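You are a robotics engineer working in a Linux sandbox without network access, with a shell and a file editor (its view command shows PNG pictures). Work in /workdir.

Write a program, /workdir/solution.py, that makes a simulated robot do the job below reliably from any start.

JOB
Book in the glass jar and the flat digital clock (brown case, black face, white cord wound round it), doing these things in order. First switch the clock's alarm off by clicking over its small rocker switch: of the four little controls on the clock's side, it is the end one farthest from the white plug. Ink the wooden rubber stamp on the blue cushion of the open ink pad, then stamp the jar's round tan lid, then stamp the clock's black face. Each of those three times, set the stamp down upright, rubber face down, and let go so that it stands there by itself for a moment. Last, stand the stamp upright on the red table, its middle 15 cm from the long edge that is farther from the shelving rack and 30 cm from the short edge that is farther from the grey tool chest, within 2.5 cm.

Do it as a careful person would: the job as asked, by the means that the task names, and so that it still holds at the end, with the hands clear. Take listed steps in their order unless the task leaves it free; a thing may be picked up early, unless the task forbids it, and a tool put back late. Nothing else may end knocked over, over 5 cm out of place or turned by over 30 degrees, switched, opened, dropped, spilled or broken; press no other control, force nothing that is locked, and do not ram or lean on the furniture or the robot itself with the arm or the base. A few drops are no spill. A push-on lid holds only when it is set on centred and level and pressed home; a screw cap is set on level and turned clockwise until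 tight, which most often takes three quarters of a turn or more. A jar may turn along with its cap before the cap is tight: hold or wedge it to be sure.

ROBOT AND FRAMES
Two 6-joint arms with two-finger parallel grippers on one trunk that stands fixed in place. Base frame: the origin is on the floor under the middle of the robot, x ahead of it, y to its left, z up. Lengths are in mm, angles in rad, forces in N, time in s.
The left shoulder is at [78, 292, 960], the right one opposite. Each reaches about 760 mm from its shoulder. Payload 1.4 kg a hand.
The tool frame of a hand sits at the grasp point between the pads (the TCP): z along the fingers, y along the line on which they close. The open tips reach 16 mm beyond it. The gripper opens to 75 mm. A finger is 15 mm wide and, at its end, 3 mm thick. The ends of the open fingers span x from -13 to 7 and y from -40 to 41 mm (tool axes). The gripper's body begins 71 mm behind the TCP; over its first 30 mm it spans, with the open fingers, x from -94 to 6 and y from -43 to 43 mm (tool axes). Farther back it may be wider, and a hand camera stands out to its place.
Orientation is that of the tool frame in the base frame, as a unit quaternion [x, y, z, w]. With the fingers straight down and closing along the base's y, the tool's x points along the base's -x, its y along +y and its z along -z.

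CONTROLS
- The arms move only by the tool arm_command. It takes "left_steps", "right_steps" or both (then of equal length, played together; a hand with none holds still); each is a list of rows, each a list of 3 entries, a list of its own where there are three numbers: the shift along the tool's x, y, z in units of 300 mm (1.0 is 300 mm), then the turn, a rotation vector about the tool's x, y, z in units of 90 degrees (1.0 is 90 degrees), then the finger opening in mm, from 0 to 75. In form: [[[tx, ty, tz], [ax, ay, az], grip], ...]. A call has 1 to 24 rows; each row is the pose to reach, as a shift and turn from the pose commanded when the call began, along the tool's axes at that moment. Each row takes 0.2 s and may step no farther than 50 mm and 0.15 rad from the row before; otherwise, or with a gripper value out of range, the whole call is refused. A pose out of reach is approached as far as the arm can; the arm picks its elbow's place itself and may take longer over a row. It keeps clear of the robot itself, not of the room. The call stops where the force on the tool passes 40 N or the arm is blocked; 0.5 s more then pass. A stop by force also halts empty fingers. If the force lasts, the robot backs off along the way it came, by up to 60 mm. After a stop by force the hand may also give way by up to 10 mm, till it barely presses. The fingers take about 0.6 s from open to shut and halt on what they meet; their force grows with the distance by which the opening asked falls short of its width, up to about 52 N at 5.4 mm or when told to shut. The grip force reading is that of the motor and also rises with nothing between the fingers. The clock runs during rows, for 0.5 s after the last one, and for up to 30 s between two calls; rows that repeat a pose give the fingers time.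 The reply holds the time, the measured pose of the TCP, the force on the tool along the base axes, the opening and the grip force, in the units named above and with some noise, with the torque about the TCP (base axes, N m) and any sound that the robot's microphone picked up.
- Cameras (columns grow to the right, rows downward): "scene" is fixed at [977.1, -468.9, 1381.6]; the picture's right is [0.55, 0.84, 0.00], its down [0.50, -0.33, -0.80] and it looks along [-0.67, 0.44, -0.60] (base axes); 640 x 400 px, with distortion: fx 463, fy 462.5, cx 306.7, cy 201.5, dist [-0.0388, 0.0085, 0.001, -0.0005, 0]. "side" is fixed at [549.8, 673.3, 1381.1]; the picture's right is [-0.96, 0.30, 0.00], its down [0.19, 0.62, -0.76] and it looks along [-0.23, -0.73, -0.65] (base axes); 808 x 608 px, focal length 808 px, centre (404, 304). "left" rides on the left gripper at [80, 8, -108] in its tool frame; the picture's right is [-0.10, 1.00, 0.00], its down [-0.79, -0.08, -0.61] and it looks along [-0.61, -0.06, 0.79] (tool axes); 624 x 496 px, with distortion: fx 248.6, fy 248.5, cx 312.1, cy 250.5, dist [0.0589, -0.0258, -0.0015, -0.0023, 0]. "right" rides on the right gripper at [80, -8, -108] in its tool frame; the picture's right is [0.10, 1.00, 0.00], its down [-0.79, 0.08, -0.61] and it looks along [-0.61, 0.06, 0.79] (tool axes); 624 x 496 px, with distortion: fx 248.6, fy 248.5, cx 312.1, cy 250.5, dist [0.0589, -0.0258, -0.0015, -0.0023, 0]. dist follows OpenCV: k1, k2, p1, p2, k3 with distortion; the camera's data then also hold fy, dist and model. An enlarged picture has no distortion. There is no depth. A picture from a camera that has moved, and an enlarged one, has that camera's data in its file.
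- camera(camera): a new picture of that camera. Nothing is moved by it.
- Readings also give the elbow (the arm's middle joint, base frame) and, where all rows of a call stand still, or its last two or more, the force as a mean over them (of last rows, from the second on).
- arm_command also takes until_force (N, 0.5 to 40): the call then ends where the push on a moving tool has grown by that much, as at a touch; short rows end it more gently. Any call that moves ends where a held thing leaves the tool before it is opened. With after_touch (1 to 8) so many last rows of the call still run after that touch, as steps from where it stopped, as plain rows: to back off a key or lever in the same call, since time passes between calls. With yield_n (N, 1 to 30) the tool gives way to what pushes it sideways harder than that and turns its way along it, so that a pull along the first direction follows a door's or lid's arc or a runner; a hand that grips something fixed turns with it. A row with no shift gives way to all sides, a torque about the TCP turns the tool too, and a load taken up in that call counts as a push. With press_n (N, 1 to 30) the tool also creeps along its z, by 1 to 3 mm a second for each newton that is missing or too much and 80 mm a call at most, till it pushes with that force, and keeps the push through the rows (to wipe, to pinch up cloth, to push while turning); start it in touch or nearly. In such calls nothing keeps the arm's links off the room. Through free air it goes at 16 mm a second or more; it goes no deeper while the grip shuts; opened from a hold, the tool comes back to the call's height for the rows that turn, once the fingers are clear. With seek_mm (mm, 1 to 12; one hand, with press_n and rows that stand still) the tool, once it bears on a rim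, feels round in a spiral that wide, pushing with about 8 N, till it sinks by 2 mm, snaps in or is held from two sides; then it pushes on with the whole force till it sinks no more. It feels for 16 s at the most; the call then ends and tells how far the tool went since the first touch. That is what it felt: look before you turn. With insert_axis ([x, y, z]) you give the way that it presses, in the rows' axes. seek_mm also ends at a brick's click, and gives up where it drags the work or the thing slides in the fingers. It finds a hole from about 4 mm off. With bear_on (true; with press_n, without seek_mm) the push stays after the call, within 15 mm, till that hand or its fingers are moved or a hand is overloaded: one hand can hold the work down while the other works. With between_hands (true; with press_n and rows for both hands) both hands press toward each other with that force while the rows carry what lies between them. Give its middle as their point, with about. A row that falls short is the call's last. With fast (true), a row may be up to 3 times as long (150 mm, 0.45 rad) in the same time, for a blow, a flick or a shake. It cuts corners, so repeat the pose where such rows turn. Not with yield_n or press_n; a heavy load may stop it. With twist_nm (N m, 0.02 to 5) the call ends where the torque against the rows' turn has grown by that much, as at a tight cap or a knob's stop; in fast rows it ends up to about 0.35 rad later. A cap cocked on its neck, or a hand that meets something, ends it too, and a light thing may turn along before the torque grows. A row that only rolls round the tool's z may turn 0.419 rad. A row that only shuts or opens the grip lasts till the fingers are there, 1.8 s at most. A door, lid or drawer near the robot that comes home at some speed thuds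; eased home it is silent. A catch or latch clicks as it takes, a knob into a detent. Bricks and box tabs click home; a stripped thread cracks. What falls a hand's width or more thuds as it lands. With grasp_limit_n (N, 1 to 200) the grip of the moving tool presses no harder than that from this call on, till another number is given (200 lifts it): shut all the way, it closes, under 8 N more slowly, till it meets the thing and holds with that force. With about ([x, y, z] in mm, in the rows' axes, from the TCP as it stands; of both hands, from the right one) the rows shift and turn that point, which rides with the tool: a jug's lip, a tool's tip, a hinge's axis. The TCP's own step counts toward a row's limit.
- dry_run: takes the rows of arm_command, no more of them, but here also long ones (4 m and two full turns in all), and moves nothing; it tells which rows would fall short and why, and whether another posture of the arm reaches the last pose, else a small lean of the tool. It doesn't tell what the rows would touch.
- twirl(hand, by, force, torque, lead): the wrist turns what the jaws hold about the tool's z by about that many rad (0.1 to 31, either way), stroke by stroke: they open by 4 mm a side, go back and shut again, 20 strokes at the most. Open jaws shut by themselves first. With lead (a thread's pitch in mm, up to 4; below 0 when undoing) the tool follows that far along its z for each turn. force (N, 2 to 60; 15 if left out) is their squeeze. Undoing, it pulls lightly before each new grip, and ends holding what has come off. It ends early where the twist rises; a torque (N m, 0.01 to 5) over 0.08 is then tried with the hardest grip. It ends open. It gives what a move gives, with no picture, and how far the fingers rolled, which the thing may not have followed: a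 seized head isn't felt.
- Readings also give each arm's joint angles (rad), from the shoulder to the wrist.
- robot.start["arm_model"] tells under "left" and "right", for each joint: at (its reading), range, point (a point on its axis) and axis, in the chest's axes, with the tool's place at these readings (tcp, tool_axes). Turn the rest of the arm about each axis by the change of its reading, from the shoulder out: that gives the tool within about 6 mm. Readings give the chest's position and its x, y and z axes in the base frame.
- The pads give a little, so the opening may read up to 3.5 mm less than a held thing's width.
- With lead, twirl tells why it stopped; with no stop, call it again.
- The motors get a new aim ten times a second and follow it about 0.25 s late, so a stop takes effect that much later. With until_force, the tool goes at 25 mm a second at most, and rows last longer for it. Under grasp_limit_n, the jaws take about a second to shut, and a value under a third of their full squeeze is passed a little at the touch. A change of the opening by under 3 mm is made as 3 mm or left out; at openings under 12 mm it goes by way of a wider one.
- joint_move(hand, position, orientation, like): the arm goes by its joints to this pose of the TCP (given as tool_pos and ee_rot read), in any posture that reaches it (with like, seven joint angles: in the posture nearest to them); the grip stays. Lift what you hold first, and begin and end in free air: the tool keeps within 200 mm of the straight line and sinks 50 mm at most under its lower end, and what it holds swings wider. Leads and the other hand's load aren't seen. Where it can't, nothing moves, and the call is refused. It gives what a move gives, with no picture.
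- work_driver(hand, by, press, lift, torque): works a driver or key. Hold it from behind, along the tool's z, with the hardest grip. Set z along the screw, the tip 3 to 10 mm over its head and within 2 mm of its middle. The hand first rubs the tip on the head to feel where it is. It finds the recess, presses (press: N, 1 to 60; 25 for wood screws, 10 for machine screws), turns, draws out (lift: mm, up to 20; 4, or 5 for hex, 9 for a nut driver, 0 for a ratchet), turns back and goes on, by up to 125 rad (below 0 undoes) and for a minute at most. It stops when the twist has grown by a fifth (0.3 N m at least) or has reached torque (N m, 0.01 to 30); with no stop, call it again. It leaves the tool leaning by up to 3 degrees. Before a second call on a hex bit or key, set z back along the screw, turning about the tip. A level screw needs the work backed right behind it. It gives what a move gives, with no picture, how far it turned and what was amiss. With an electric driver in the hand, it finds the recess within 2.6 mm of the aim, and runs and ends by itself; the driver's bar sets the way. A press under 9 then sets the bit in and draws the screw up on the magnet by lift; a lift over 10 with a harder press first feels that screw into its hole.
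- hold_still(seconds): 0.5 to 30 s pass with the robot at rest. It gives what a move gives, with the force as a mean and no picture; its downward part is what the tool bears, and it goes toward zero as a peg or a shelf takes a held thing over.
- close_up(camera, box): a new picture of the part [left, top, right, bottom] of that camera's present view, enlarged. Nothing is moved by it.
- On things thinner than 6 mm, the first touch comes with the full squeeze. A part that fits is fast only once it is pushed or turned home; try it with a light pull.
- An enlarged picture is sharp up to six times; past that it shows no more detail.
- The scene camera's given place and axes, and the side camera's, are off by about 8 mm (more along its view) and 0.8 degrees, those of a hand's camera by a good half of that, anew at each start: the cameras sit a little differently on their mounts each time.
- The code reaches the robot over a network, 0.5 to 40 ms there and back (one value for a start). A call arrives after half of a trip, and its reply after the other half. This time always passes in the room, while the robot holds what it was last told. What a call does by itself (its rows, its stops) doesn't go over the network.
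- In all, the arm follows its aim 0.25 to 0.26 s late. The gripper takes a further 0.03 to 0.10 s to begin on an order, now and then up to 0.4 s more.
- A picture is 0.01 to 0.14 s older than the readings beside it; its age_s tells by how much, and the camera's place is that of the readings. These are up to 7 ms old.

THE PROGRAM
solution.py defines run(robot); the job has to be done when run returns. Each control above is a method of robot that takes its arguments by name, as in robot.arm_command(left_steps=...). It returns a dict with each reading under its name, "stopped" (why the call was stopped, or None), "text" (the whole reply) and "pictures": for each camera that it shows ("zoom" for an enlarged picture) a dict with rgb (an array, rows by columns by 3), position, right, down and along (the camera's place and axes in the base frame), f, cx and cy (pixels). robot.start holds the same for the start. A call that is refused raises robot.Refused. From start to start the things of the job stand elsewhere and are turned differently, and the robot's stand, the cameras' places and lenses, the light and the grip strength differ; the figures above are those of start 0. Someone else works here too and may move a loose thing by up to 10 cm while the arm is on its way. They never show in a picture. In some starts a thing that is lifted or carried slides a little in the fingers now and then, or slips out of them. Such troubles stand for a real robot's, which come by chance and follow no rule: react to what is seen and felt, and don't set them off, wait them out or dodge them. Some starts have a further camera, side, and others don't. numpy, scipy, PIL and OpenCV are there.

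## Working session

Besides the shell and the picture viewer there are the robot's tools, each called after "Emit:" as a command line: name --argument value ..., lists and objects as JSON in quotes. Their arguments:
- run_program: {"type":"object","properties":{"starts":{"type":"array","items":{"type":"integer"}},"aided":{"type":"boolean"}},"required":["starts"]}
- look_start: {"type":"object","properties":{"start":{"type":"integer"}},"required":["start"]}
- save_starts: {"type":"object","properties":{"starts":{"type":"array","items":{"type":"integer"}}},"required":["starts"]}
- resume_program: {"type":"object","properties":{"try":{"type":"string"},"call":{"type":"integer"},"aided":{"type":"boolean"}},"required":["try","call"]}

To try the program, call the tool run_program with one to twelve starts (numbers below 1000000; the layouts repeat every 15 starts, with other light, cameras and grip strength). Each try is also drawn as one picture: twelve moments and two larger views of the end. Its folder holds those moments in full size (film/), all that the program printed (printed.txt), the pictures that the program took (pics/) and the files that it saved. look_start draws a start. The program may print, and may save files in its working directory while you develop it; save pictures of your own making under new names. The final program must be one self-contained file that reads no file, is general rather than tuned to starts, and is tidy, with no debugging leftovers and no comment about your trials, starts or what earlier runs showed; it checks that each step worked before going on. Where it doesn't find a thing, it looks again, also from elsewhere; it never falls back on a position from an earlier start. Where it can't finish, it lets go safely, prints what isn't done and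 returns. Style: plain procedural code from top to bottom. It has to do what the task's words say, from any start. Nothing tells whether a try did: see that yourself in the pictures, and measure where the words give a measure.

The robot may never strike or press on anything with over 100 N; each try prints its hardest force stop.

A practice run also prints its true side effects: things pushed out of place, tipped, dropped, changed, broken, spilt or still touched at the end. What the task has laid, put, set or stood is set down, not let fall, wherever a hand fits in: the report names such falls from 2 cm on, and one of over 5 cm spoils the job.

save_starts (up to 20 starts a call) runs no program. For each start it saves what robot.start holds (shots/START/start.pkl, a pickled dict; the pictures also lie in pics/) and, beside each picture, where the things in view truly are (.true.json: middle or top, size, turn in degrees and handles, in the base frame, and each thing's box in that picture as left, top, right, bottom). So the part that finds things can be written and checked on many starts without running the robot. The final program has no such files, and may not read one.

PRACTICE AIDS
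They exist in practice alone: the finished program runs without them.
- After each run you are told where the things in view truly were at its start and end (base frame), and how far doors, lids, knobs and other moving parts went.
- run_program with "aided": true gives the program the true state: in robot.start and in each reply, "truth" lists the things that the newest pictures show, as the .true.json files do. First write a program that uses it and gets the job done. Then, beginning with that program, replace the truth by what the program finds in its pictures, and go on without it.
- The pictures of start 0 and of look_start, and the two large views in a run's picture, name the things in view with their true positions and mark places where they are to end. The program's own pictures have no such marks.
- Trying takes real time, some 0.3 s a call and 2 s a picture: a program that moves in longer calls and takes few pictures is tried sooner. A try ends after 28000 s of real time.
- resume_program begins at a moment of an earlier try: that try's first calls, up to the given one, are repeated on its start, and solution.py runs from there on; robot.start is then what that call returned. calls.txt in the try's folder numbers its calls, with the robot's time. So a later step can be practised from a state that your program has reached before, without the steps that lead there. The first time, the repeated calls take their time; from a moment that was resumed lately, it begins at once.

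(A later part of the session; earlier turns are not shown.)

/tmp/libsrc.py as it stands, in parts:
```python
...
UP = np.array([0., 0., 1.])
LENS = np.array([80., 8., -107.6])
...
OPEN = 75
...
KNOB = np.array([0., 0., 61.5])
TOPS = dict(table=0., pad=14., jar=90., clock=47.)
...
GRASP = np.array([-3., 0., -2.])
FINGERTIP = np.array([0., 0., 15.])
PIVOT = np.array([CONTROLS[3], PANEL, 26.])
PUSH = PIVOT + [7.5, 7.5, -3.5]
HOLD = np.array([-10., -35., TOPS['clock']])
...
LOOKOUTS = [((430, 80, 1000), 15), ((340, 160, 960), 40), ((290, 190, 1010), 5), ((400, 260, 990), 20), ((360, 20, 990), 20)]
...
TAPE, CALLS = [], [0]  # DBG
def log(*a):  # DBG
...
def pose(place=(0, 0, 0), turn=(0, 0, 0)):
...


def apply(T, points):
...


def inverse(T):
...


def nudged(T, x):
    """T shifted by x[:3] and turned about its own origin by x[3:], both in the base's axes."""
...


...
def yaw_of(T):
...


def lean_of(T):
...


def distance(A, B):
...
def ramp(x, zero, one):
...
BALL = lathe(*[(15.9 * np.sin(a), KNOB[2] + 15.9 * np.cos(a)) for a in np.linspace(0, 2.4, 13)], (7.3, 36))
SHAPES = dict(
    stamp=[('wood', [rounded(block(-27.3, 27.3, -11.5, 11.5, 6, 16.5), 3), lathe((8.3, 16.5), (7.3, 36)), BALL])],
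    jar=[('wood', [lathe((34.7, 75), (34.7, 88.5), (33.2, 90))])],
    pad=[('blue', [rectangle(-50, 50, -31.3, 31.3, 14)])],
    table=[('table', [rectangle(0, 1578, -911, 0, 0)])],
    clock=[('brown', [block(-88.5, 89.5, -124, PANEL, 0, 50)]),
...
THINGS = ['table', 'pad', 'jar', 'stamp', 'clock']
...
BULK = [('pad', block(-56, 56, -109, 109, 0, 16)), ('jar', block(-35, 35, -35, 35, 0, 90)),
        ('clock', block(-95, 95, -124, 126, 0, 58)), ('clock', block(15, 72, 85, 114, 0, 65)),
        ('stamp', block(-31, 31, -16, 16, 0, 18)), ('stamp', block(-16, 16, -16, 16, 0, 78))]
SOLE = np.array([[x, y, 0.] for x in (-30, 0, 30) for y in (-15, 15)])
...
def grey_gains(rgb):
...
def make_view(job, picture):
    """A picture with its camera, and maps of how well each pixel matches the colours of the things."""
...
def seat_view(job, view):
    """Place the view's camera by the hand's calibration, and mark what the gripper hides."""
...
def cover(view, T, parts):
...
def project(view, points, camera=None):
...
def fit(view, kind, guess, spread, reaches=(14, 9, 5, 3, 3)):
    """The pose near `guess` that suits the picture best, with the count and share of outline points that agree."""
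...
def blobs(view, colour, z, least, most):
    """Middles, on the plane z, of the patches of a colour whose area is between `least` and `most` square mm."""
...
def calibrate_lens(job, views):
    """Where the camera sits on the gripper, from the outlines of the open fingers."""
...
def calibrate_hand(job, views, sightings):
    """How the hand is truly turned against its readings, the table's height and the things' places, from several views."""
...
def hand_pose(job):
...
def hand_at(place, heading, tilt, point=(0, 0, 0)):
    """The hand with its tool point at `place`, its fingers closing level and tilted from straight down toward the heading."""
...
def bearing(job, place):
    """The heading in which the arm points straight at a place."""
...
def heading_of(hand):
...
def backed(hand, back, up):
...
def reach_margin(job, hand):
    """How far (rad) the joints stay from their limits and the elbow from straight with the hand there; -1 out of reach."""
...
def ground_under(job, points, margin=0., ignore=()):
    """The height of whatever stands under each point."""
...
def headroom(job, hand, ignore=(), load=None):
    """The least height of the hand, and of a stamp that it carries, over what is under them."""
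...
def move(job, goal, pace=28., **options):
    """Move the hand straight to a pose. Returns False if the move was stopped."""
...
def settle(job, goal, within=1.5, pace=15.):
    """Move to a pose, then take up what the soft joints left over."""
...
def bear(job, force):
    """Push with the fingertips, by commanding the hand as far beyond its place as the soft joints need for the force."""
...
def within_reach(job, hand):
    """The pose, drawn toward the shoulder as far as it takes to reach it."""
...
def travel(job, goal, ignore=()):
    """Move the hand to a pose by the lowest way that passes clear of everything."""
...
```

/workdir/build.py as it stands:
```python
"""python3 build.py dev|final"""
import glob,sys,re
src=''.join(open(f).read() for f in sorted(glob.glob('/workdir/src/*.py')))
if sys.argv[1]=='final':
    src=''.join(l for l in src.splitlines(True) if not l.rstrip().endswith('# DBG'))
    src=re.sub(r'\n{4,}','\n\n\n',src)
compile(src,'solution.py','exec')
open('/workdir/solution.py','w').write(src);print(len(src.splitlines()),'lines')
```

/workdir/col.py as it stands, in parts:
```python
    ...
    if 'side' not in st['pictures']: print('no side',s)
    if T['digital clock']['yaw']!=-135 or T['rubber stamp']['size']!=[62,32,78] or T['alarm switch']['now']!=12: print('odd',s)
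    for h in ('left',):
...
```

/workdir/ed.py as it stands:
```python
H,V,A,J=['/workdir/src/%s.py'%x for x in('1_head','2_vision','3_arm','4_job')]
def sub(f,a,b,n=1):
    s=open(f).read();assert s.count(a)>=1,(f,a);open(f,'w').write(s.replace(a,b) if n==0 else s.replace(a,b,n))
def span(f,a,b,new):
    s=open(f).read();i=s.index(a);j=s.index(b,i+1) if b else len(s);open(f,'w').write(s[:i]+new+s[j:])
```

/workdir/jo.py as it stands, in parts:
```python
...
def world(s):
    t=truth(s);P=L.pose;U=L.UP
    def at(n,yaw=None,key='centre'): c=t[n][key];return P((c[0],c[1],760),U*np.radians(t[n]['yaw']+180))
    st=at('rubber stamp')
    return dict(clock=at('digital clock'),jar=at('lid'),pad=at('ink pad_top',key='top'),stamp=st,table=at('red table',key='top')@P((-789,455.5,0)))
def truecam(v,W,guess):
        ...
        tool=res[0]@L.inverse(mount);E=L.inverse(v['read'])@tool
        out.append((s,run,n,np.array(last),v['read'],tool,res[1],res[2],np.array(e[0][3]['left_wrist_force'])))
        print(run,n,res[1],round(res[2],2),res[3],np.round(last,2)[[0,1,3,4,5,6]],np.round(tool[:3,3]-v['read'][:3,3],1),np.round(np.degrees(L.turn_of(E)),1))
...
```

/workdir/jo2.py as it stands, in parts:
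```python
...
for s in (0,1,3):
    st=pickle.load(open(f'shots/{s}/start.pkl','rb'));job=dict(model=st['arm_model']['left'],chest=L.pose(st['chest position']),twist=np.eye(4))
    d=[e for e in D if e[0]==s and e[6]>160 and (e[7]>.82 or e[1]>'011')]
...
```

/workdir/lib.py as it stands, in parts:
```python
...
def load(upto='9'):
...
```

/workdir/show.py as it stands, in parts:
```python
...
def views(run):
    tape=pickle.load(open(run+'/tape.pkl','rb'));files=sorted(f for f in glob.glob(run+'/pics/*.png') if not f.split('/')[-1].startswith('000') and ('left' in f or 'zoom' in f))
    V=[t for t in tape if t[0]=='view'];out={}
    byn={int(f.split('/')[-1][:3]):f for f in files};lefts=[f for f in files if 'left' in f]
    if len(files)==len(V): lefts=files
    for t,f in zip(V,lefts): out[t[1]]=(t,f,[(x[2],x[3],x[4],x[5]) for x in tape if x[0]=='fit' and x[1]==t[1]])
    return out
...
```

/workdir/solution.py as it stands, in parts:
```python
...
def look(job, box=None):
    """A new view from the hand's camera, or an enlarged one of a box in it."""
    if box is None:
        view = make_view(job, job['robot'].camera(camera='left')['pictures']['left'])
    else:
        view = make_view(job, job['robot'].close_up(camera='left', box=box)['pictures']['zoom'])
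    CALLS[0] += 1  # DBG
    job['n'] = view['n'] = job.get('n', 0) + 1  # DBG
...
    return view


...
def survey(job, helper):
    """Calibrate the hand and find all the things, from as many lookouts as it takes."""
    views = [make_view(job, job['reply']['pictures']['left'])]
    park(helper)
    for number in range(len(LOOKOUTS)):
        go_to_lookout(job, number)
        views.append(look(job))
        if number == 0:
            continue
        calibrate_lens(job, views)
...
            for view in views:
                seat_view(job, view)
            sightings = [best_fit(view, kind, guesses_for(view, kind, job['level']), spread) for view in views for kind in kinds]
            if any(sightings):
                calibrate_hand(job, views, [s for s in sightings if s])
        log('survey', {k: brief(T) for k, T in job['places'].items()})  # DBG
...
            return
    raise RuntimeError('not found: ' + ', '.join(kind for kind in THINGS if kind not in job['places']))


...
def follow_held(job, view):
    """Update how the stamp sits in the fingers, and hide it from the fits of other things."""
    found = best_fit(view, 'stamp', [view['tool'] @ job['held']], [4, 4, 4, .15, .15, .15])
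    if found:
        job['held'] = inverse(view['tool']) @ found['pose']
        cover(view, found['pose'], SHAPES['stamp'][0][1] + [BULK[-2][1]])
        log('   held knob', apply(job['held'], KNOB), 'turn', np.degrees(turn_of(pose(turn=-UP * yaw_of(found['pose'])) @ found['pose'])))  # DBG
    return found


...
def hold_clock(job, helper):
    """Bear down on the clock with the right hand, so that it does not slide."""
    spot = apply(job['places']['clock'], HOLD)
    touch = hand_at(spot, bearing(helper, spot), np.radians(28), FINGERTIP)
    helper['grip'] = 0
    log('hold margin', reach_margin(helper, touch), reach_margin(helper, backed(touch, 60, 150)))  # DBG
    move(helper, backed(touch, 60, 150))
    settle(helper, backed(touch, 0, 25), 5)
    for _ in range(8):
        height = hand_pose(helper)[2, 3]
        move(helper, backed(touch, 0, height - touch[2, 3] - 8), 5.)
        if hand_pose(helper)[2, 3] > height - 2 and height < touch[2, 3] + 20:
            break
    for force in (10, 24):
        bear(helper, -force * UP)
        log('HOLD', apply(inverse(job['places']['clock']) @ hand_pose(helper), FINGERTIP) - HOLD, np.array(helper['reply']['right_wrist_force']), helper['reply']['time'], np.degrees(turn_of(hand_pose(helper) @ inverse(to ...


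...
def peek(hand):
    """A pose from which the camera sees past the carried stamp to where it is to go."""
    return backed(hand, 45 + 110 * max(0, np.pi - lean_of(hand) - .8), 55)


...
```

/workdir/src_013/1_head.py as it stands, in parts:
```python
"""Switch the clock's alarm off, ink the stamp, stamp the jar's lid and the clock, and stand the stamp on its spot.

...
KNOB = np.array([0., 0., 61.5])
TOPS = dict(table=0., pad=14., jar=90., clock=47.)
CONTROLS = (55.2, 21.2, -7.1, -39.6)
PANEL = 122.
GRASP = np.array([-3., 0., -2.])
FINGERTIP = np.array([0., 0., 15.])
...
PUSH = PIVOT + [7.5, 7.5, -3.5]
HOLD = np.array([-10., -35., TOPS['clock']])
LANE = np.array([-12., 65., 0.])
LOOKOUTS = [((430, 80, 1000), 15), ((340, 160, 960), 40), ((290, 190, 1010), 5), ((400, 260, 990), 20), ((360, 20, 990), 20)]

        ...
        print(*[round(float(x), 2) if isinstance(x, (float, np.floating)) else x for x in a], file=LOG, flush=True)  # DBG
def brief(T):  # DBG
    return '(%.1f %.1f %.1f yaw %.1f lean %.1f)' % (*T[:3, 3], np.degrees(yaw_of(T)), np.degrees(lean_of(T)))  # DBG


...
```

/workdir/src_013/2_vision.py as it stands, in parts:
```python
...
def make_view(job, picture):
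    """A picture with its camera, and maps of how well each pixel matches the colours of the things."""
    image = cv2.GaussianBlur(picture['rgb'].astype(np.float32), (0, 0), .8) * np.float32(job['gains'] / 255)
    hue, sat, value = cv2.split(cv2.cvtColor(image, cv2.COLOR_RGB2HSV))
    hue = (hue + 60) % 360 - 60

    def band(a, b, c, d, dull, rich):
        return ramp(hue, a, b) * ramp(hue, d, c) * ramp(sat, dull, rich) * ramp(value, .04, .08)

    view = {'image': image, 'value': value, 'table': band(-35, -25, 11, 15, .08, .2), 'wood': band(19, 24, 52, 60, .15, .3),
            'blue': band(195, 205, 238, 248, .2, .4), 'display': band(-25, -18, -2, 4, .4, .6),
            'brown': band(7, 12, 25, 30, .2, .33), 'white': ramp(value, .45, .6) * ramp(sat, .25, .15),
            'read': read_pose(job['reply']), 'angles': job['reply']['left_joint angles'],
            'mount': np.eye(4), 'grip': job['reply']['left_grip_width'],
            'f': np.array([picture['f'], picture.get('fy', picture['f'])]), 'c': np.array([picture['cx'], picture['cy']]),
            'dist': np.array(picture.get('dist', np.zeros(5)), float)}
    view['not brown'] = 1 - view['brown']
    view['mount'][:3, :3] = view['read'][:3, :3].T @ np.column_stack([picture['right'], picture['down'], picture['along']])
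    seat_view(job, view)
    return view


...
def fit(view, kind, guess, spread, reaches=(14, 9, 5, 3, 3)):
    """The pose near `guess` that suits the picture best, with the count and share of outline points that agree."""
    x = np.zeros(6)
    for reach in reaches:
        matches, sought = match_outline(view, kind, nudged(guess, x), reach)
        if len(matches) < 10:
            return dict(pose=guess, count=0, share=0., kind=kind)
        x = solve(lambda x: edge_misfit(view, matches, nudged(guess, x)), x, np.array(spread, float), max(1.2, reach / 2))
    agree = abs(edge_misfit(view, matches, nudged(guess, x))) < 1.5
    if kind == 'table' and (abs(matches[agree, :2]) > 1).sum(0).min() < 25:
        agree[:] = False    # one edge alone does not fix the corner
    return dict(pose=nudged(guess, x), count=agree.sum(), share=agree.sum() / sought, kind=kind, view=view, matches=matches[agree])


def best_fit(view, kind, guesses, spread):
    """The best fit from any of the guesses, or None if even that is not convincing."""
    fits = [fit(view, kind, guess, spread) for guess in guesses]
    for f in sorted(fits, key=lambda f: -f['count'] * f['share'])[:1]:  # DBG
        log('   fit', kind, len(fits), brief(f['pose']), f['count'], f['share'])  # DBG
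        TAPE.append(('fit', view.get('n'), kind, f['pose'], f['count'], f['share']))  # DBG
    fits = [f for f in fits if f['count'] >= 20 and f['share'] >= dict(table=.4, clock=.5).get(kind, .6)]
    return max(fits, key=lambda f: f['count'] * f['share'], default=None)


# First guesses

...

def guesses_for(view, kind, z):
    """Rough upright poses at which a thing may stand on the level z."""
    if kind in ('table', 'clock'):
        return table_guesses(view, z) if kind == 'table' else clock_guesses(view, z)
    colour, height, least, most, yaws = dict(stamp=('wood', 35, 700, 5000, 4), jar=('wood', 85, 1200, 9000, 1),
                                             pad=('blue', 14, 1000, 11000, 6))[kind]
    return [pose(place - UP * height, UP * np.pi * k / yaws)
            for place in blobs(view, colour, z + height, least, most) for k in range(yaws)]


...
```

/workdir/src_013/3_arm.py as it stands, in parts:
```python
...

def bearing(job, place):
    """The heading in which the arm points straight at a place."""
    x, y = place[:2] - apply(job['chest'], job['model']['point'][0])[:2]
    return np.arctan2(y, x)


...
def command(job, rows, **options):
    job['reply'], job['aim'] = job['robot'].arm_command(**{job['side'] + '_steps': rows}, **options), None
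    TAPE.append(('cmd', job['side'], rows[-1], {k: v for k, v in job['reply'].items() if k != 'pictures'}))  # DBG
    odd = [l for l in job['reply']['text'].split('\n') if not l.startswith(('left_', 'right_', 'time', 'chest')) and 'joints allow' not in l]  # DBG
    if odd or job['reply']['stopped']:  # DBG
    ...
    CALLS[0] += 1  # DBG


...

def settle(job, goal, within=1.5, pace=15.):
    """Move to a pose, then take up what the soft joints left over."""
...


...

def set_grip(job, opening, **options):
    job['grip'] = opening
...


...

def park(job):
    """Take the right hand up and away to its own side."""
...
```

View /workdir/v/a.png

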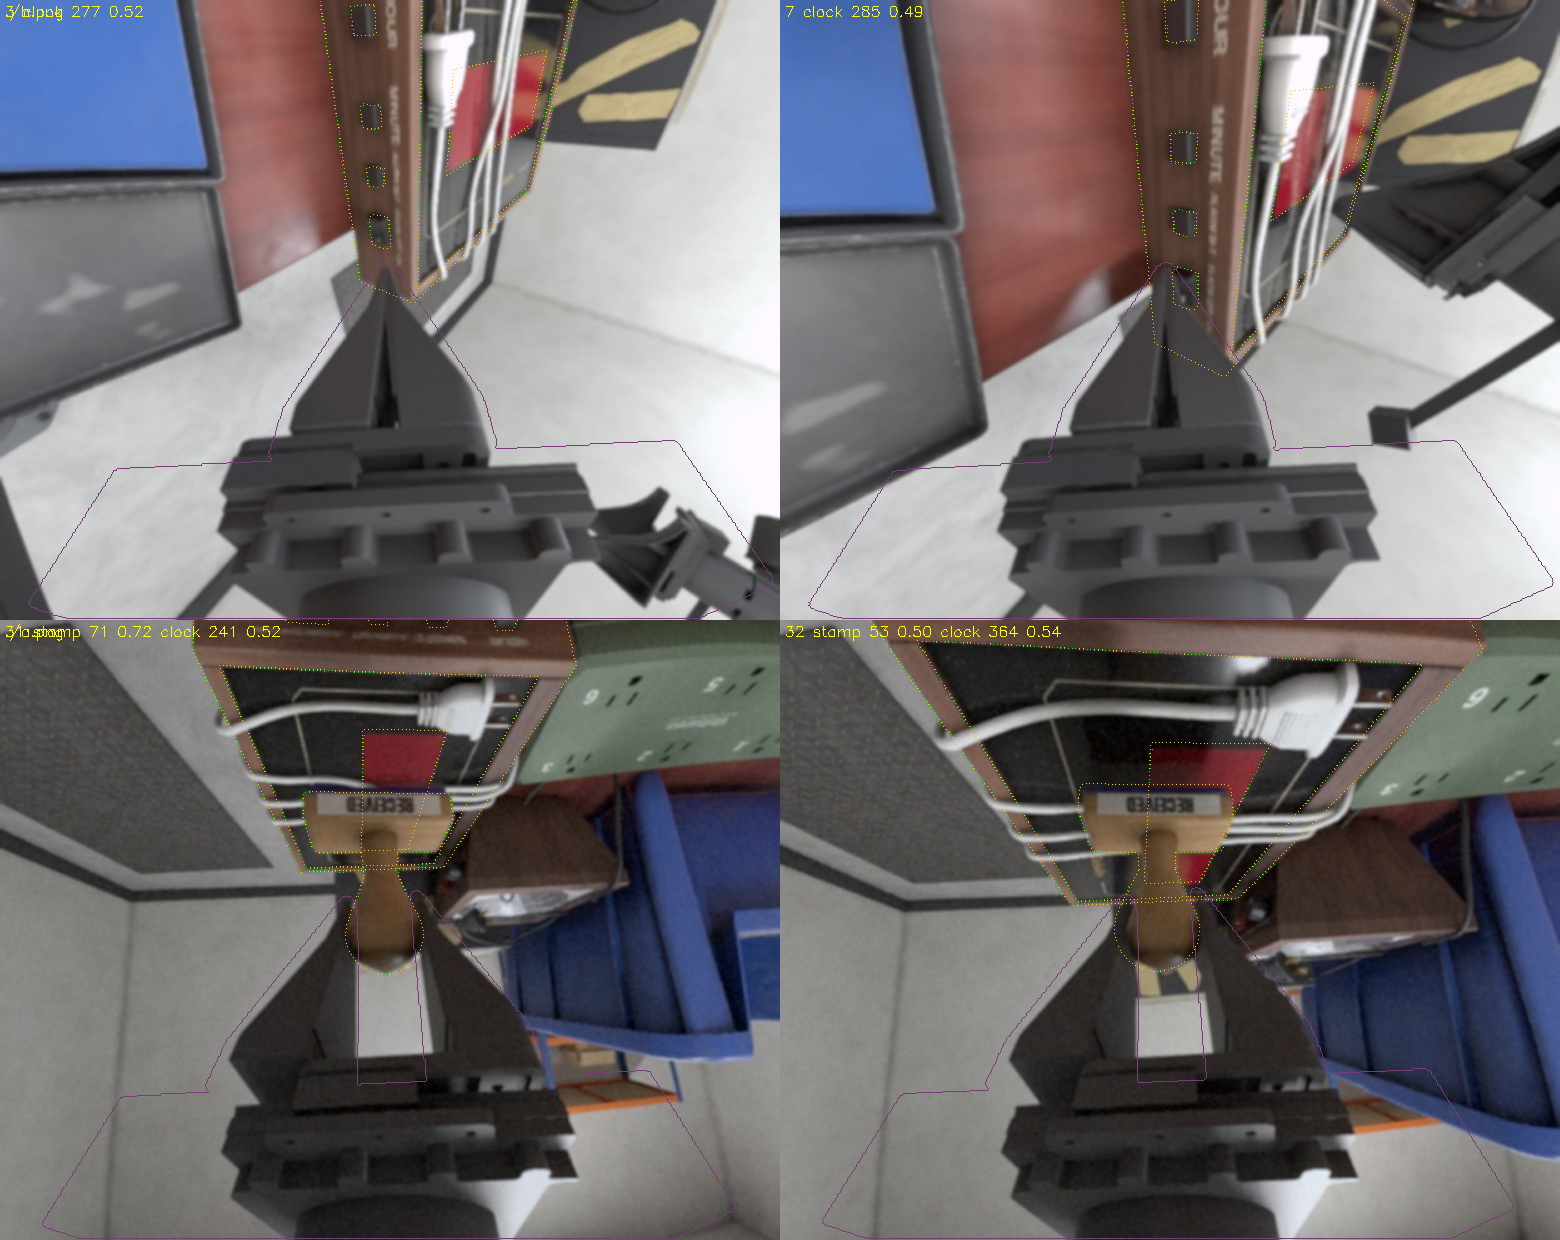

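```bash
cd /workdir; python3 - <<'EOF'
from ed import *
import re
f=H if 'def best_fit' in open(H).read() else V
sub(f,"return dict(pose=guess, count=0, share=0., kind=kind)","return dict(kind=kind, pose=guess, sought=sought, count=0, share=0.)")
sub(f,"    return dict(pose=nudged(guess, x), count=agree.sum(), share=agree.sum() / sought, kind=kind, view=view, matches=matches[agree])",
"    return dict(kind=kind, pose=nudged(guess, x), sought=sought, count=agree.sum(), share=agree.sum() / sought,\n                view=view, matches=matches[agree])")
span(f,'def best_fit','# First guesses','''def merit(found):
    return found['count'] * found['share']


def convincing(found, slack=0.):
    return found['count'] >= 20 and found['share'] >= SURE.get(found['kind'], .6) - slack


def best_fit(view, kind, guesses, spread):
    """The best fit from any of the guesses, or None if even that is not convincing."""
    fits = [fit(view, kind, guess, spread) for guess in guesses]
    for f in sorted(fits, key=lambda f: -merit(f))[:1]:  # DBG
        note('best%d' % len(fits), view, f)  # DBG
    return max(filter(convincing, fits), key=merit, default=None)


''')
sub(H,"def brief(T):  # DBG","""def note(what, view, f):  # DBG
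    log('   ' + what, f['kind'], brief(f['pose']), f['count'], f['share'])  # DBG
    TAPE.append(('fit', view.get('n'), f['kind'], f['pose'], f['count'], f['share']))  # DBG
def truth(job, *names):  # DBG
    return [(t['name'][:9], t.get('top', t.get('centre')), t.get('yaw'), t.get('tilt'), t.get('now')) for t in job['reply'].get('truth', []) if t['name'] in names]  # DBG
def brief(T):  # DBG""")
sub(H,"CONTROLS = (","SURE = dict(table=.4, clock=.5)\nCONTROLS = (")
sub(H,"[-10., -35., TOPS","[5., -35., TOPS")
sub(H,"TOPS = dict(table=0., pad=14., jar=90., clock=47.)","SPOTS = dict(pad=(0, 0, 14), jar=(0, 0, 90), clock=(-12, 66, 47), table=(300, -150, 0))")
sub(H,"TOPS['clock']","47.")
sub(H,"LANE = np.array([-12., 65., 0.])\n","")
sub(H,"GRASP = np.array([-3., 0., -2.])","GRASP, SHALLOW_GRASP = np.array([-3., 0., -2.]), np.array([-1., 0., 7.])")
sub(V,"def guesses_for","""def lying_guesses(view, z):
    \"\"\"Rough poses at which the stamp may lie, on a side or on an end, on the level z.\"\"\"
    return [pose(place, UP * yaw) @ pose(turn=turn) @ pose(UP * -33) for place in blobs(view, 'wood', z + 18, 600, 5000)
            for yaw in np.radians(np.arange(0, 360, 30)) for turn in ((np.pi / 2, 0, 0), (0, 1.85, 0))]


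def guesses_for""")
EOF
cat > src/4_job.py <<'EOF'


# Looking

def look(job, box=None):
    """A new view from the hand's camera, or an enlarged one of a box in it."""
    if box is None:
        view = make_view(job, job['robot'].camera(camera='left')['pictures']['left'])
    else:
        view = make_view(job, job['robot'].close_up(camera='left', box=box)['pictures']['zoom'])
    CALLS[0] += 1  # DBG
    job['n'] = view['n'] = job.get('n', 0) + 1  # DBG
    log('  look', view['n'], '#', CALLS[0])  # DBG
    TAPE.append(('view', view['n'], CALLS[0], {k: v for k, v in job['reply'].items() if k != 'pictures'}, {k: job[k] for k in ('gains', 'lens', 'twist', 'level', 'held')}, dict(job['places'])))  # DBG
    if holding(job):
        follow_held(job, view)
    return view


def holding(job):
    return job['held'] is not None and 20 < job['reply']['left_grip_width'] < 45


def follow_held(job, view):
    """Update how the stamp sits in the fingers, and hide it from the fits of other things."""
    last = view['tool'] @ job['held']
    found = fit(view, 'stamp', last, [3, 3, 3, .02, .02, .05])
    note('held', view, found)  # DBG
    if found['share'] < .8:
        knob, axis = apply(last, KNOB), view['tool'][:3, 1]
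        swung = [pose(knob, axis * angle) @ pose(-knob) @ last for angle in np.radians([0, -12, 12, -25, 25, -45, 45, -70, 70])]
        other = best_fit(view, 'stamp', swung, [6, 6, 6, .15, .15, .15])
        if other and other['share'] > found['share'] + .1 and np.linalg.norm(apply(other['pose'], KNOB) - knob) < 15:
            found = other
    if convincing(found, .1):
        job['held'] = inverse(view['tool']) @ found['pose']
    log('   in hand: knob', apply(job['held'], KNOB), 'axis', np.degrees(np.arctan2(job['held'][:2, 2], -job['held'][2, 2])), 'w', job['reply']['left_grip_width'], truth(job, 'rubber stamp'))  # DBG
    cover(view, view['tool'] @ job['held'], SHAPES['stamp'][0][1] + [BULK[-2][1]])


def righted(T):
    return T if lean_of(T) > .5 else pose(T[:3, 3], UP * yaw_of(T))


def search(job, view, kind):
    """The best fit of a thing anywhere in a picture. The stamp may also lie, or be on top of something."""
    if kind != 'stamp':
        return best_fit(view, kind, guesses_for(view, kind, job['level']), [30, 30, 6, .015, .015, .5])
    levels = job['level'] + np.array([5, 45, 90])
    guesses = [T for z in levels for T in guesses_for(view, kind, z)] + [T for z in levels[:2] for T in lying_guesses(view, z)]
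    return best_fit(view, kind, guesses, [30, 30, 12, .05, .05, .5])


def follow(job, view, kind):
    """Update a thing's place from a picture, or forget it if it is gone. Tells whether it still is about where it was."""
    last = job['places'][kind]
    found = fit(view, kind, last, [8, 8, 4, .012, .012, .08] if lean_of(last) < .5 else [8, 8, 4, .08, .08, .08])
    note('near', view, found)  # DBG
    if found['sought'] > 30 and not convincing(found, -.08):
        other = search(job, view, kind)
        turned_round = other and kind == 'clock' and other['pose'][:3, 0] @ last[:3, 0] < 0
        if other and not turned_round and distance(other['pose'], last) < 160 and merit(other) > 1.25 * merit(found):
            found = other
    if convincing(found, .1):
        job['places'][kind] = righted(found['pose'])
        if distance(found['pose'], last) >= 20: log('MOVED', kind, brief(last), brief(found['pose']))  # DBG
        return distance(found['pose'], last) < 20
    if found['sought'] > 30 and found['share'] < .3:
        log('LOST', kind)  # DBG
        del job['places'][kind]
    return kind in job['places']


def go_to_lookout(job, number):
    place, tilt = LOOKOUTS[number]
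    place = np.array(place, float)
    travel(job, hand_at(place, bearing(job, place), np.radians(tilt)))


def find(job, kind):
    """Make sure that a thing's place is known, looking from one lookout after another if it is not."""
    for number in 2 * list(range(len(LOOKOUTS))):
        if kind in job['places']:
            return
        rise(job)
        go_to_lookout(job, number)
        found = search(job, look(job), kind)
        if found:
            job['places'][kind] = righted(found['pose'])
            log('FOUND', kind, brief(found['pose']), truth(job, 'rubber stamp', 'lid', 'ink pad'))  # DBG
    if kind not in job['places']:
        raise RuntimeError('the %s is nowhere to be seen' % kind)


def survey(job):
    """Calibrate the hand and find all the things, from as many lookouts as it takes."""
    views = [make_view(job, job['reply']['pictures']['left'])]
    for number in range(len(LOOKOUTS)):
        go_to_lookout(job, number)
        views.append(look(job))
        if number == 0:
            continue
        calibrate_lens(job, views)
        for kinds, spread in ((THINGS[:-1], [30, 30, 25, .07, .07, .5]), (THINGS, [30, 30, 6, .015, .015, .5])):
            for view in views:
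                seat_view(job, view)
            sightings = [best_fit(view, kind, guesses_for(view, kind, job['level']), spread) for view in views for kind in kinds]
            if any(sightings):
                calibrate_hand(job, views, [s for s in sightings if s])
        log('survey', {k: brief(T) for k, T in job['places'].items()})  # DBG
        if len(job['places']) == len(THINGS):
            return
    for kind in THINGS:
        find(job, kind)


# The alarm

def press_pose(job, back, up=0.):
    """The shut hand before the rocker's raised half, rolled so that a fingertip's edge crosses the rocker's edge."""
    clock = job['places']['clock']
    hand = hand_at(apply(clock, PUSH), yaw_of(clock) - np.radians(85), np.radians(52), FINGERTIP)
    return backed(hand, back, up) @ pose(turn=UP * np.pi / 2)


def rocker_state(job, view):
    """'on' or 'off', by which half of the rocker stands out in an enlarged picture; None if that does not show."""
    pivot = job['places']['clock'] @ pose(PIVOT)
    x, y = np.clip(project(view, pivot[:3, 3])[0], 60, np.array(view['value'].shape[::-1]) - 60).astype(int).tolist()
    zoom = look(job, [x - 52, y - 41, x + 52, y + 41])
    on, off = [max(fit(zoom, state, pivot @ pose((dx, 0, dz)), [2, 2, 2, .01, .01, .02], (24, 14, 7, 4, 3))['share']
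                   for dx in (-4, 0, 4) for dz in (-3, 3)) for state in ('on', 'off')]
    log('ROCKER on/off', on, off, truth(job, 'alarm switch'))  # DBG
    if max(on, off) > .55 and abs(on - off) > .1:
        return 'on' if on > off else 'off'


def hold_clock(job, helper):
    """Bear down on the clock with the right hand, since the rocker takes more force than the clock's friction gives."""
    spot = apply(job['places']['clock'], HOLD)
    touch = hand_at(spot, bearing(helper, spot), np.radians(30), FINGERTIP)
    helper['grip'] = 0
    if move(helper, backed(touch, 70, 150)) and move(helper, backed(touch, 0, 35)) and lower(helper, touch, 7, 32):
        log('HOLD', apply(inverse(job['places']['clock']) @ hand_pose(helper), FINGERTIP) - HOLD, np.array(helper['reply']['right_wrist_force']))  # DBG
        bear(helper, -20 * UP)
    log('HOLD', apply(inverse(job['places']['clock']) @ hand_pose(helper), FINGERTIP) - HOLD, np.array(helper['reply']['right_wrist_force']))  # DBG


def press_rocker(job):
    """Set the fingertip on the rocker and push harder and harder, until it clicks or the fingertip strays."""
    for back, within in ((25, 3), (8, 2), (3, 1.5)):
        if not (settle(job, press_pose(job, back), within) and follow(job, look(job), 'clock')):
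            return False
    settle(job, press_pose(job, 0), 1, rounds=3)
    for force in range(2, 28, 2):
        if 'click' in job['reply']['text']:
            break
        if job['reply']['stopped'] or not follow(job, look(job), 'clock'):
            return False
        clock = job['places']['clock']
        stray = apply(inverse(clock) @ hand_pose(job), FINGERTIP) - PUSH
        log('  tip', force, stray, np.array(job['reply']['left_wrist_force']) @ clock[:3, :3], truth(job, 'alarm switch'))  # DBG
        if (abs(stray) > [5.5, 6, 7.5]).any():
            return False
        bear(job, force * clock[:3, :3] @ ([.09, -1, -.05] - np.clip(.04 * stray, -.15, .15) * [1, 0, 1]))
    return 'click' in job['reply']['text']


def switch_alarm_off(job, helper):
    clicked = False
    set_grip(job, 0)
    for _ in range(7):
        find(job, 'clock')
        if not travel(job, press_pose(job, 45, 55)):
            continue
        view = look(job)
        if not follow(job, view, 'clock'):
            continue
        state = rocker_state(job, view)
        if state == 'off' or (clicked and state is None):
            return set_grip(job, OPEN)
        hold_clock(job, helper)
        clicked = press_rocker(job)
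        ease(job)
        move(job, backed(hand_pose(job), 30, 5))
        park(helper)
    raise RuntimeError('the rocker does not click over')


# The stamp

def spot_on(job, kind):
    """Where the stamp is to stand on a thing, its long side along x; for 'aside', a free place on the table."""
    if kind != 'aside':
        return job['places'][kind] @ pose(SPOTS[kind])
    spots = apply(job['places']['table'], [(x, y, 0) for x in (200, 150, 250, 100) for y in (-200, -150, -250, -100)])
    return pose(spots[np.argmin(np.round(ground_under(job, spots, 60., ['stamp']) - job['level']))])


def landing(job, kind, yaw, held):
    """The hand's pose when the stamp, held like this, stands on its spot turned by yaw."""
    return spot_on(job, kind) @ pose(turn=UP * yaw) @ inverse(held)


def peek(hand):
    """A pose from which the camera sees past the carried stamp to where it is to go."""
    return backed(hand, 45 + 110 * max(0, np.pi - lean_of(hand) - .8), 55)


def strain(job, hand):
    """How far (rad, about squared) the hand is turned from its easiest posture at that place."""
    return 3 - np.trace(hand_at(hand[:3, 3], bearing(job, hand[:3, 3]), .7)[:3, :3].T @ hand[:3, :3])


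def ways_to_land(job, kind, held):
    """The yaws at which the stamp fits on its spot, each with how awkward it is for the hand."""
    spot, ways = spot_on(job, kind), []
    lane = spot_on(job, 'clock') if kind == 'jar' and 'clock' in job['places'] else None
    for yaw in (0, np.pi) if kind in ('pad', 'clock') else np.radians(np.arange(0, 360, 12)):
        cost = strain(job, spot @ pose(turn=UP * yaw) @ inverse(held))
        if lane is not None:    # it should also stand well for being carried on to the clock
            cost += np.sin(yaw_of(lane) - bearing(job, lane[:3, 3]) - yaw_of(spot) - yaw + bearing(job, spot[:3, 3])) ** 2
        ways.append((cost, yaw))
    return sorted(ways)[:10]


def feasible(job, hand, approach, margin, room):
    return headroom(job, hand, ['stamp']) > room and all(reach_margin(job, T) > margin for T in (backed(hand, 0, 20), approach, hand))


def plan_grasp(job, kind):
    """Heading, tilt and tool point of a grasp of the stamp's knob with which it can be stood on `kind`, or None."""
    stamp = job['places']['stamp']
    knob, upright = apply(stamp, KNOB), lean_of(stamp) < .5
    grasps = [(bearing(job, knob) + swing, tilt, GRASP if upright else SHALLOW_GRASP) for swing in np.radians(np.arange(-90, 91, 10))
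              for tilt in np.radians(np.arange(28, 73, 4) if upright else np.arange(-32, 73, 8))]
    takes = [hand_at(knob, *grasp) for grasp in grasps]
    plans = sorted((strain(job, take) + cost, k, yaw) for k, take in enumerate(takes)
                   for cost, yaw in ways_to_land(job, kind, inverse(take) @ stamp))
    for margin, room in ((.3, 15), (.1, 8), (.05, 3)):
        good = {}
        for _, k, yaw in plans:
            if k not in good:
                good[k] = feasible(job, takes[k], takes[k] @ pose(UP * -65), margin, room)
            give = landing(job, kind, yaw, inverse(takes[k]) @ stamp) if good[k] else None
            if good[k] and feasible(job, give, peek(give), margin, room):
                log('PLAN', kind, np.degrees([grasps[k][0] - bearing(job, knob), grasps[k][1], yaw, heading_of(give) - bearing(job, give[:3, 3])]), margin)  # DBG
                return grasps[k]


def plan_landing(job, kind):
    """The yaw at which the stamp, as it now sits in the fingers, can be stood on `kind`, or None."""
    for margin, room in ((.25, 12), (.03, 2)):
        for _, yaw in ways_to_land(job, kind, job['held']):
            give = landing(job, kind, yaw, job['held'])
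            if feasible(job, give, backed(give, 20, 25), margin, room):
                return yaw


def release(job):
    """Open the fingers and draw them back from the stamp."""
    job['held'] = None
    set_grip(job, OPEN)
    move(job, within_reach(job, hand_pose(job) @ pose(UP * -65)), 15)


def pick_up(job, kind):
    """Take the stamp by its knob, in a way that suits its next place."""
    def take(back):
        return hand_at(apply(job['places']['stamp'], KNOB), *grasp) @ pose(UP * -back)

    find(job, 'stamp')
    grasp = (plan_grasp(job, kind) if lean_of(job['places']['stamp']) < .5 else None) or plan_grasp(job, 'aside')
    if grasp is None:
        raise RuntimeError('the stamp cannot be taken where it is')
    if not (travel(job, take(65)) and follow(job, look(job), 'stamp')):
        return False
    for back, within in ((20, 3), (0, 1.5)):
        if not (settle(job, take(back), within) and follow(job, look(job), 'stamp')):
            release(job)
            return False
    if distance(hand_pose(job), take(0)) > 3:
        settle(job, take(0), 1.5)
    set_grip(job, 0, grasp_limit_n=30)
    job['held'] = inverse(hand_pose(job)) @ job['places'].pop('stamp')
    if holding(job):
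        move(job, backed(hand_pose(job), 0, 25), 10)
        look(job)
    return holding(job)


def off_spot(job, kind, stamp):
    return np.linalg.norm((stamp - spot_on(job, kind))[:2, 3])


def set_down(job, kind, yaw):
    """Stand the held stamp on its spot and let go of it; stops short if the stamp or the spot is not as expected."""
    def give(up=0.):
        return backed(landing(job, kind, yaw, job['held']), 0, up)

    def all_well():
        if not holding(job):
            return False
        view = look(job)
        return kind in ('table', 'aside') or follow(job, view, kind)

    if not (travel(job, within_reach(job, peek(give()))) and all_well() and travel(job, give(16)) and all_well()
            and settle(job, give(9), 2.5) and lower(job, give(), 2.5, 8) and all_well()
            and off_spot(job, kind, hand_pose(job) @ job['held']) < 9):
        log('NOT SET', kind, holding(job))  # DBG
        if holding(job):
            move(job, within_reach(job, backed(hand_pose(job), 0, 25)), 10)
        return False
    job['places']['stamp'] = righted(hand_pose(job) @ job['held'])
    log('  release at', (inverse(spot_on(job, kind)) @ job['places']['stamp'])[:3, 3], truth(job, 'rubber stamp'))  # DBG
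    release(job)
    job['reply'] = job['robot'].hold_still(seconds=2)
    CALLS[0] += 1  # DBG
    return True


def stands_on(job, kind):
    """Whether the stamp is seen to stand upright on its spot."""
    view = look(job)
    follow(job, view, 'stamp')
    if 'stamp' not in job['places']:
        return False
    stamp = job['places']['stamp']
    cover(view, stamp, SHAPES['stamp'][0][1] + [BULK[-2][1]])
    follow(job, view, kind)
    log('STOOD', kind, kind in job['places'] and (inverse(spot_on(job, kind)) @ stamp)[:3, 3], truth(job, 'rubber stamp', dict(pad='ink pad', jar='lid', clock='digital clock').get(kind)))  # DBG
    return kind in job['places'] and lean_of(stamp) < .5 and off_spot(job, kind, stamp) < 14


def put_away(job):
    """Lower the held stamp onto a free place of the table, upright if it can be, and let go."""
    yaw = plan_landing(job, 'aside')
    if (yaw is not None and set_down(job, 'aside', yaw)) or not holding(job):
        return
    corners = apply(hand_pose(job) @ job['held'], np.vstack([SOLE, BALL]))
    down = pose(spot_on(job, 'aside')[:3, 3] - np.r_[corners[:, :2].mean(0), corners[:, 2].min()]) @ hand_pose(job)
    if travel(job, backed(down, 0, 15)):
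        lower(job, down, 2.5, 8)
    release(job)


def stand_stamp_on(job, kind):
    for _ in range(12):
        log('TRY', kind, job['reply']['time'])  # DBG
        if job['held'] is not None and not holding(job):
            log('DROPPED', truth(job, 'rubber stamp'))  # DBG
            release(job)
        find(job, kind)
        if not (holding(job) or pick_up(job, kind)):
            continue
        yaw = plan_landing(job, kind)
        if yaw is None:
            log('ASIDE')  # DBG
            put_away(job)
        elif set_down(job, kind, yaw) and stands_on(job, kind):
            return
    raise RuntimeError('the stamp does not come to stand on the ' + kind)


def run(robot):
    start = robot.start
    job = dict(robot=robot, side='left', reply=start, model=start['arm_model']['left'], chest=pose(start['chest position']),
               gains=grey_gains(start['pictures']['left']['rgb']), lens=LENS, twist=np.eye(4), level=760.,
               places={}, held=None, grip=OPEN, aim=None)
    helper = dict(job, side='right', model=start['arm_model']['right'])
    left_to_do = ['switch the alarm off', 'ink the stamp', "stamp the jar's lid", "stamp the clock's face", 'stand the stamp on the table']
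    try:
        park(helper)
        survey(job)
        switch_alarm_off(job, helper)
        left_to_do.pop(0)
        for kind in ('pad', 'jar', 'clock', 'table'):
            stand_stamp_on(job, kind)
            left_to_do.pop(0)
        go_to_lookout(job, 2)
        look(job)  # DBG
        print('Done.')
    except (RuntimeError, robot.Refused) as trouble:
        log(traceback.format_exc())  # DBG
        print('Stopped: %s. Not done: %s.' % (trouble, '; '.join(left_to_do)))
    except Exception:  # DBG
        log(traceback.format_exc()); print(traceback.format_exc()[-600:])  # DBG
    finally:  # DBG
        pickle.dump(TAPE, open('tape.pkl', 'wb'))  # DBG
EOF
python3 - <<'EOF'
from ed import *
span(A,'def settle','def bear','''def settle(job, goal, within, rounds=6):
    """Move to a pose, then take up what the soft joints left over."""
    for _ in range(rounds):
        if not move(job, goal, 15.):
            return False
        if distance(hand_pose(job), goal) < within:
            break
    return distance(hand_pose(job), goal) < within + 4


def lower(job, goal, step, doubt):
    """Sink step by step until the hand no longer follows; tells whether that is within `doubt` of the goal's height."""
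    gaps = []
    while len(gaps) < 16:
        error = goal[:3, 3] - hand_pose(job)[:3, 3]
        gaps.append(-error[2])
        stalled = len(gaps) > 3 and gaps[-4] - gaps[-1] < .7 * step
        if gaps[-1] < -doubt or (stalled and gaps[-1] < doubt):
            log('  lowered', np.array(gaps), np.array(job['reply'][job['side'] + '_wrist_force']))  # DBG
            return True
        if (len(gaps) > 6 and gaps[-7] - gaps[-1] < step) or not move(
                job, pose(np.r_[error[:2] * ramp(np.linalg.norm(error[:2]), 1.5, 5), -step]) @ hand_pose(job), step / 1.5):
            break
    log('  NOT lowered', np.array(gaps))  # DBG
    return False


''')
sub(A,'def set_grip','''def ease(job):
    if job['aim'] is not None:
        bear(job, np.zeros(3))


def set_grip''')
span(A,'def park',None,'''def rise(job):
    """Lift the hand straight up until it is over everything that stands on the table."""
    short = job['level'] + 190 - hand_pose(job)[2, 3]
    if short > 20:
        move(job, within_reach(job, backed(hand_pose(job), 0, short)))


def park(helper):
    """Take the right hand off the clock, up, and away to its own side."""
    rest = hand_at(np.array([270., -440., 1010.]), 0., 0.)
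    ease(helper)
    if hand_pose(helper)[2, 3] < 900:
        move(helper, backed(hand_pose(helper), 10, 30))
    if distance(hand_pose(helper), rest) > 40:
        rise(helper)
        move(helper, rest)
''')
EOF
python3 build.py dev; cat > offl.py <<'EOF'
import lib,pickle,numpy as np,time,sys
from jo import world
L=lib.load('4');L.log=lambda *a:print('  ',*[np.round(x) if isinstance(x,np.ndarray) else x for x in a],end='')
for s in range(15):
    st=pickle.load(open(f'shots/{s}/start.pkl','rb'))
    job=dict(model=st['arm_model']['left'],chest=L.pose(st['chest position']),twist=np.eye(4),level=760.,places=world(s),held=None);t=time.time()
    print(s,end='')
    for kind in ('pad','jar','clock','table'):
        g=L.plan_grasp(job,kind);S=job['places'].pop('stamp');job['held']=L.inverse(L.hand_at(L.apply(S,L.KNOB),*g))@S
        yaw=L.plan_landing(job,kind);job['places']['stamp']=L.spot_on(job,kind)@L.pose(turn=L.UP*yaw);job['held']=None
    print(' t %.1f'%(time.time()-t))
EOF
python3 offl.py | sed 's/PLAN //g; s/  */ /g'
```

```text
1059 lines
0 pad [ 20. 40. 0. -15.] 0.3 jar [-20. 40. 12. 20.] 0.3 clock [-10. 44. 0. 7.] 0.3 table [ 0. 44. 36. -1.] 0.3 t 1.0
1 pad [-20. 40. 180. 20.] 0.3 jar [10. 40. 36. -1.] 0.3 clock [ 0. 44. 0. -7.] 0.3 table [ 0. 44. 36. -1.] 0.3 t 1.0
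2 pad [ 40. 40. 180. -39.] 0.3 jar [ 20. 40. 240. -28.] 0.3 clock [ 20. 44. 180. -11.] 0.3 table [ 0. 44. 216. -1.] 0.3 t 1.0
3 pad [-10. 40. 0. 2.] 0.3 jar [ 0. 40. 24. 5.] 0.3 clock [ 0. 56. 0. 2.] 0.3 table [ 0. 56. 36. 2.] 0.3 t 1.3
4 pad [-10. 40. 180. 1.] 0.3 jar [ 0. 40. 24. 7.] 0.3 clock [ 0. 40. 0. 7.] 0.3 table [ 0. 40. 36. -5.] 0.3 t 1.0
5 pad [ 20. 40. 180. -21.] 0.3 jar [-20. 40. 0. 15.] 0.3 clock [-10. 44. 0. 18.] 0.3 table [ 0. 44. 36. -1.] 0.3 t 1.0
6 pad [ 30. 40. 180. -40.] 0.3 jar [ 30. 40. 240. -27.] 0.3 clock [ 20. 44. 180. -11.] 0.3 table [ 0. 44. 216. -1.] 0.3 t 1.0
7 pad [-40. 40. 180. 49.] 0.3 jar [ 20. 40. 48. -26.] 0.3 clock [ 10. 44. 0. -10.] 0.3 table [ 0. 44. 36. -1.] 0.3 t 1.0
8 pad [-20. 40. 180. 13.] 0.3 jar [ 0. 40. 36. -5.] 0.3 clock [ 0. 40. 0. -5.] 0.3 table [ 0. 40. 36. -5.] 0.3 t 1.0
9 pad [-30. 40. 180. 28.] 0.3 jar [10. 40. 48. -6.] 0.3 clock [10. 40. 0. -7.] 0.3 table [ 0. 40. 36. -5.] 0.3 t 1.0
10 pad [ 40. 40. 0. -43.] 0.3 jar [ 20. 40. 240. -25.] 0.3 clock [ 20. 44. 180. -12.] 0.3 table [ 0. 44. 216. -1.] 0.3 t 1.0
11 pad [-10. 40. 0. 17.] 0.3 jar [ 0. 40. 36. 2.] 0.3 clock [ 0. 40. 0. -5.] 0.3 table [ 0. 40. 36. -5.] 0.3 t 1.0
12 pad [10. 40. 0. -5.] 0.3 jar [-10. 40. 12. 10.] 0.3 clock [-10. 44. 0. 7.] 0.3 table [ 0. 44. 36. -1.] 0.3 t 1.0
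13 pad [10. 40. 0. -7.] 0.3 jar [-10. 40. 12. 11.] 0.3 clock [-10. 44. 0. 6.] 0.3 table [ 0. 44. 36. -1.] 0.3 t 1.0
14 pad [ 30. 40. 0. -34.] 0.3 jar [-30. 40. 0. 28.] 0.3 clock [-10. 44. 0. 19.] 0.3 table [ 0. 44. 36. -1.] 0.3 t 1.0
```

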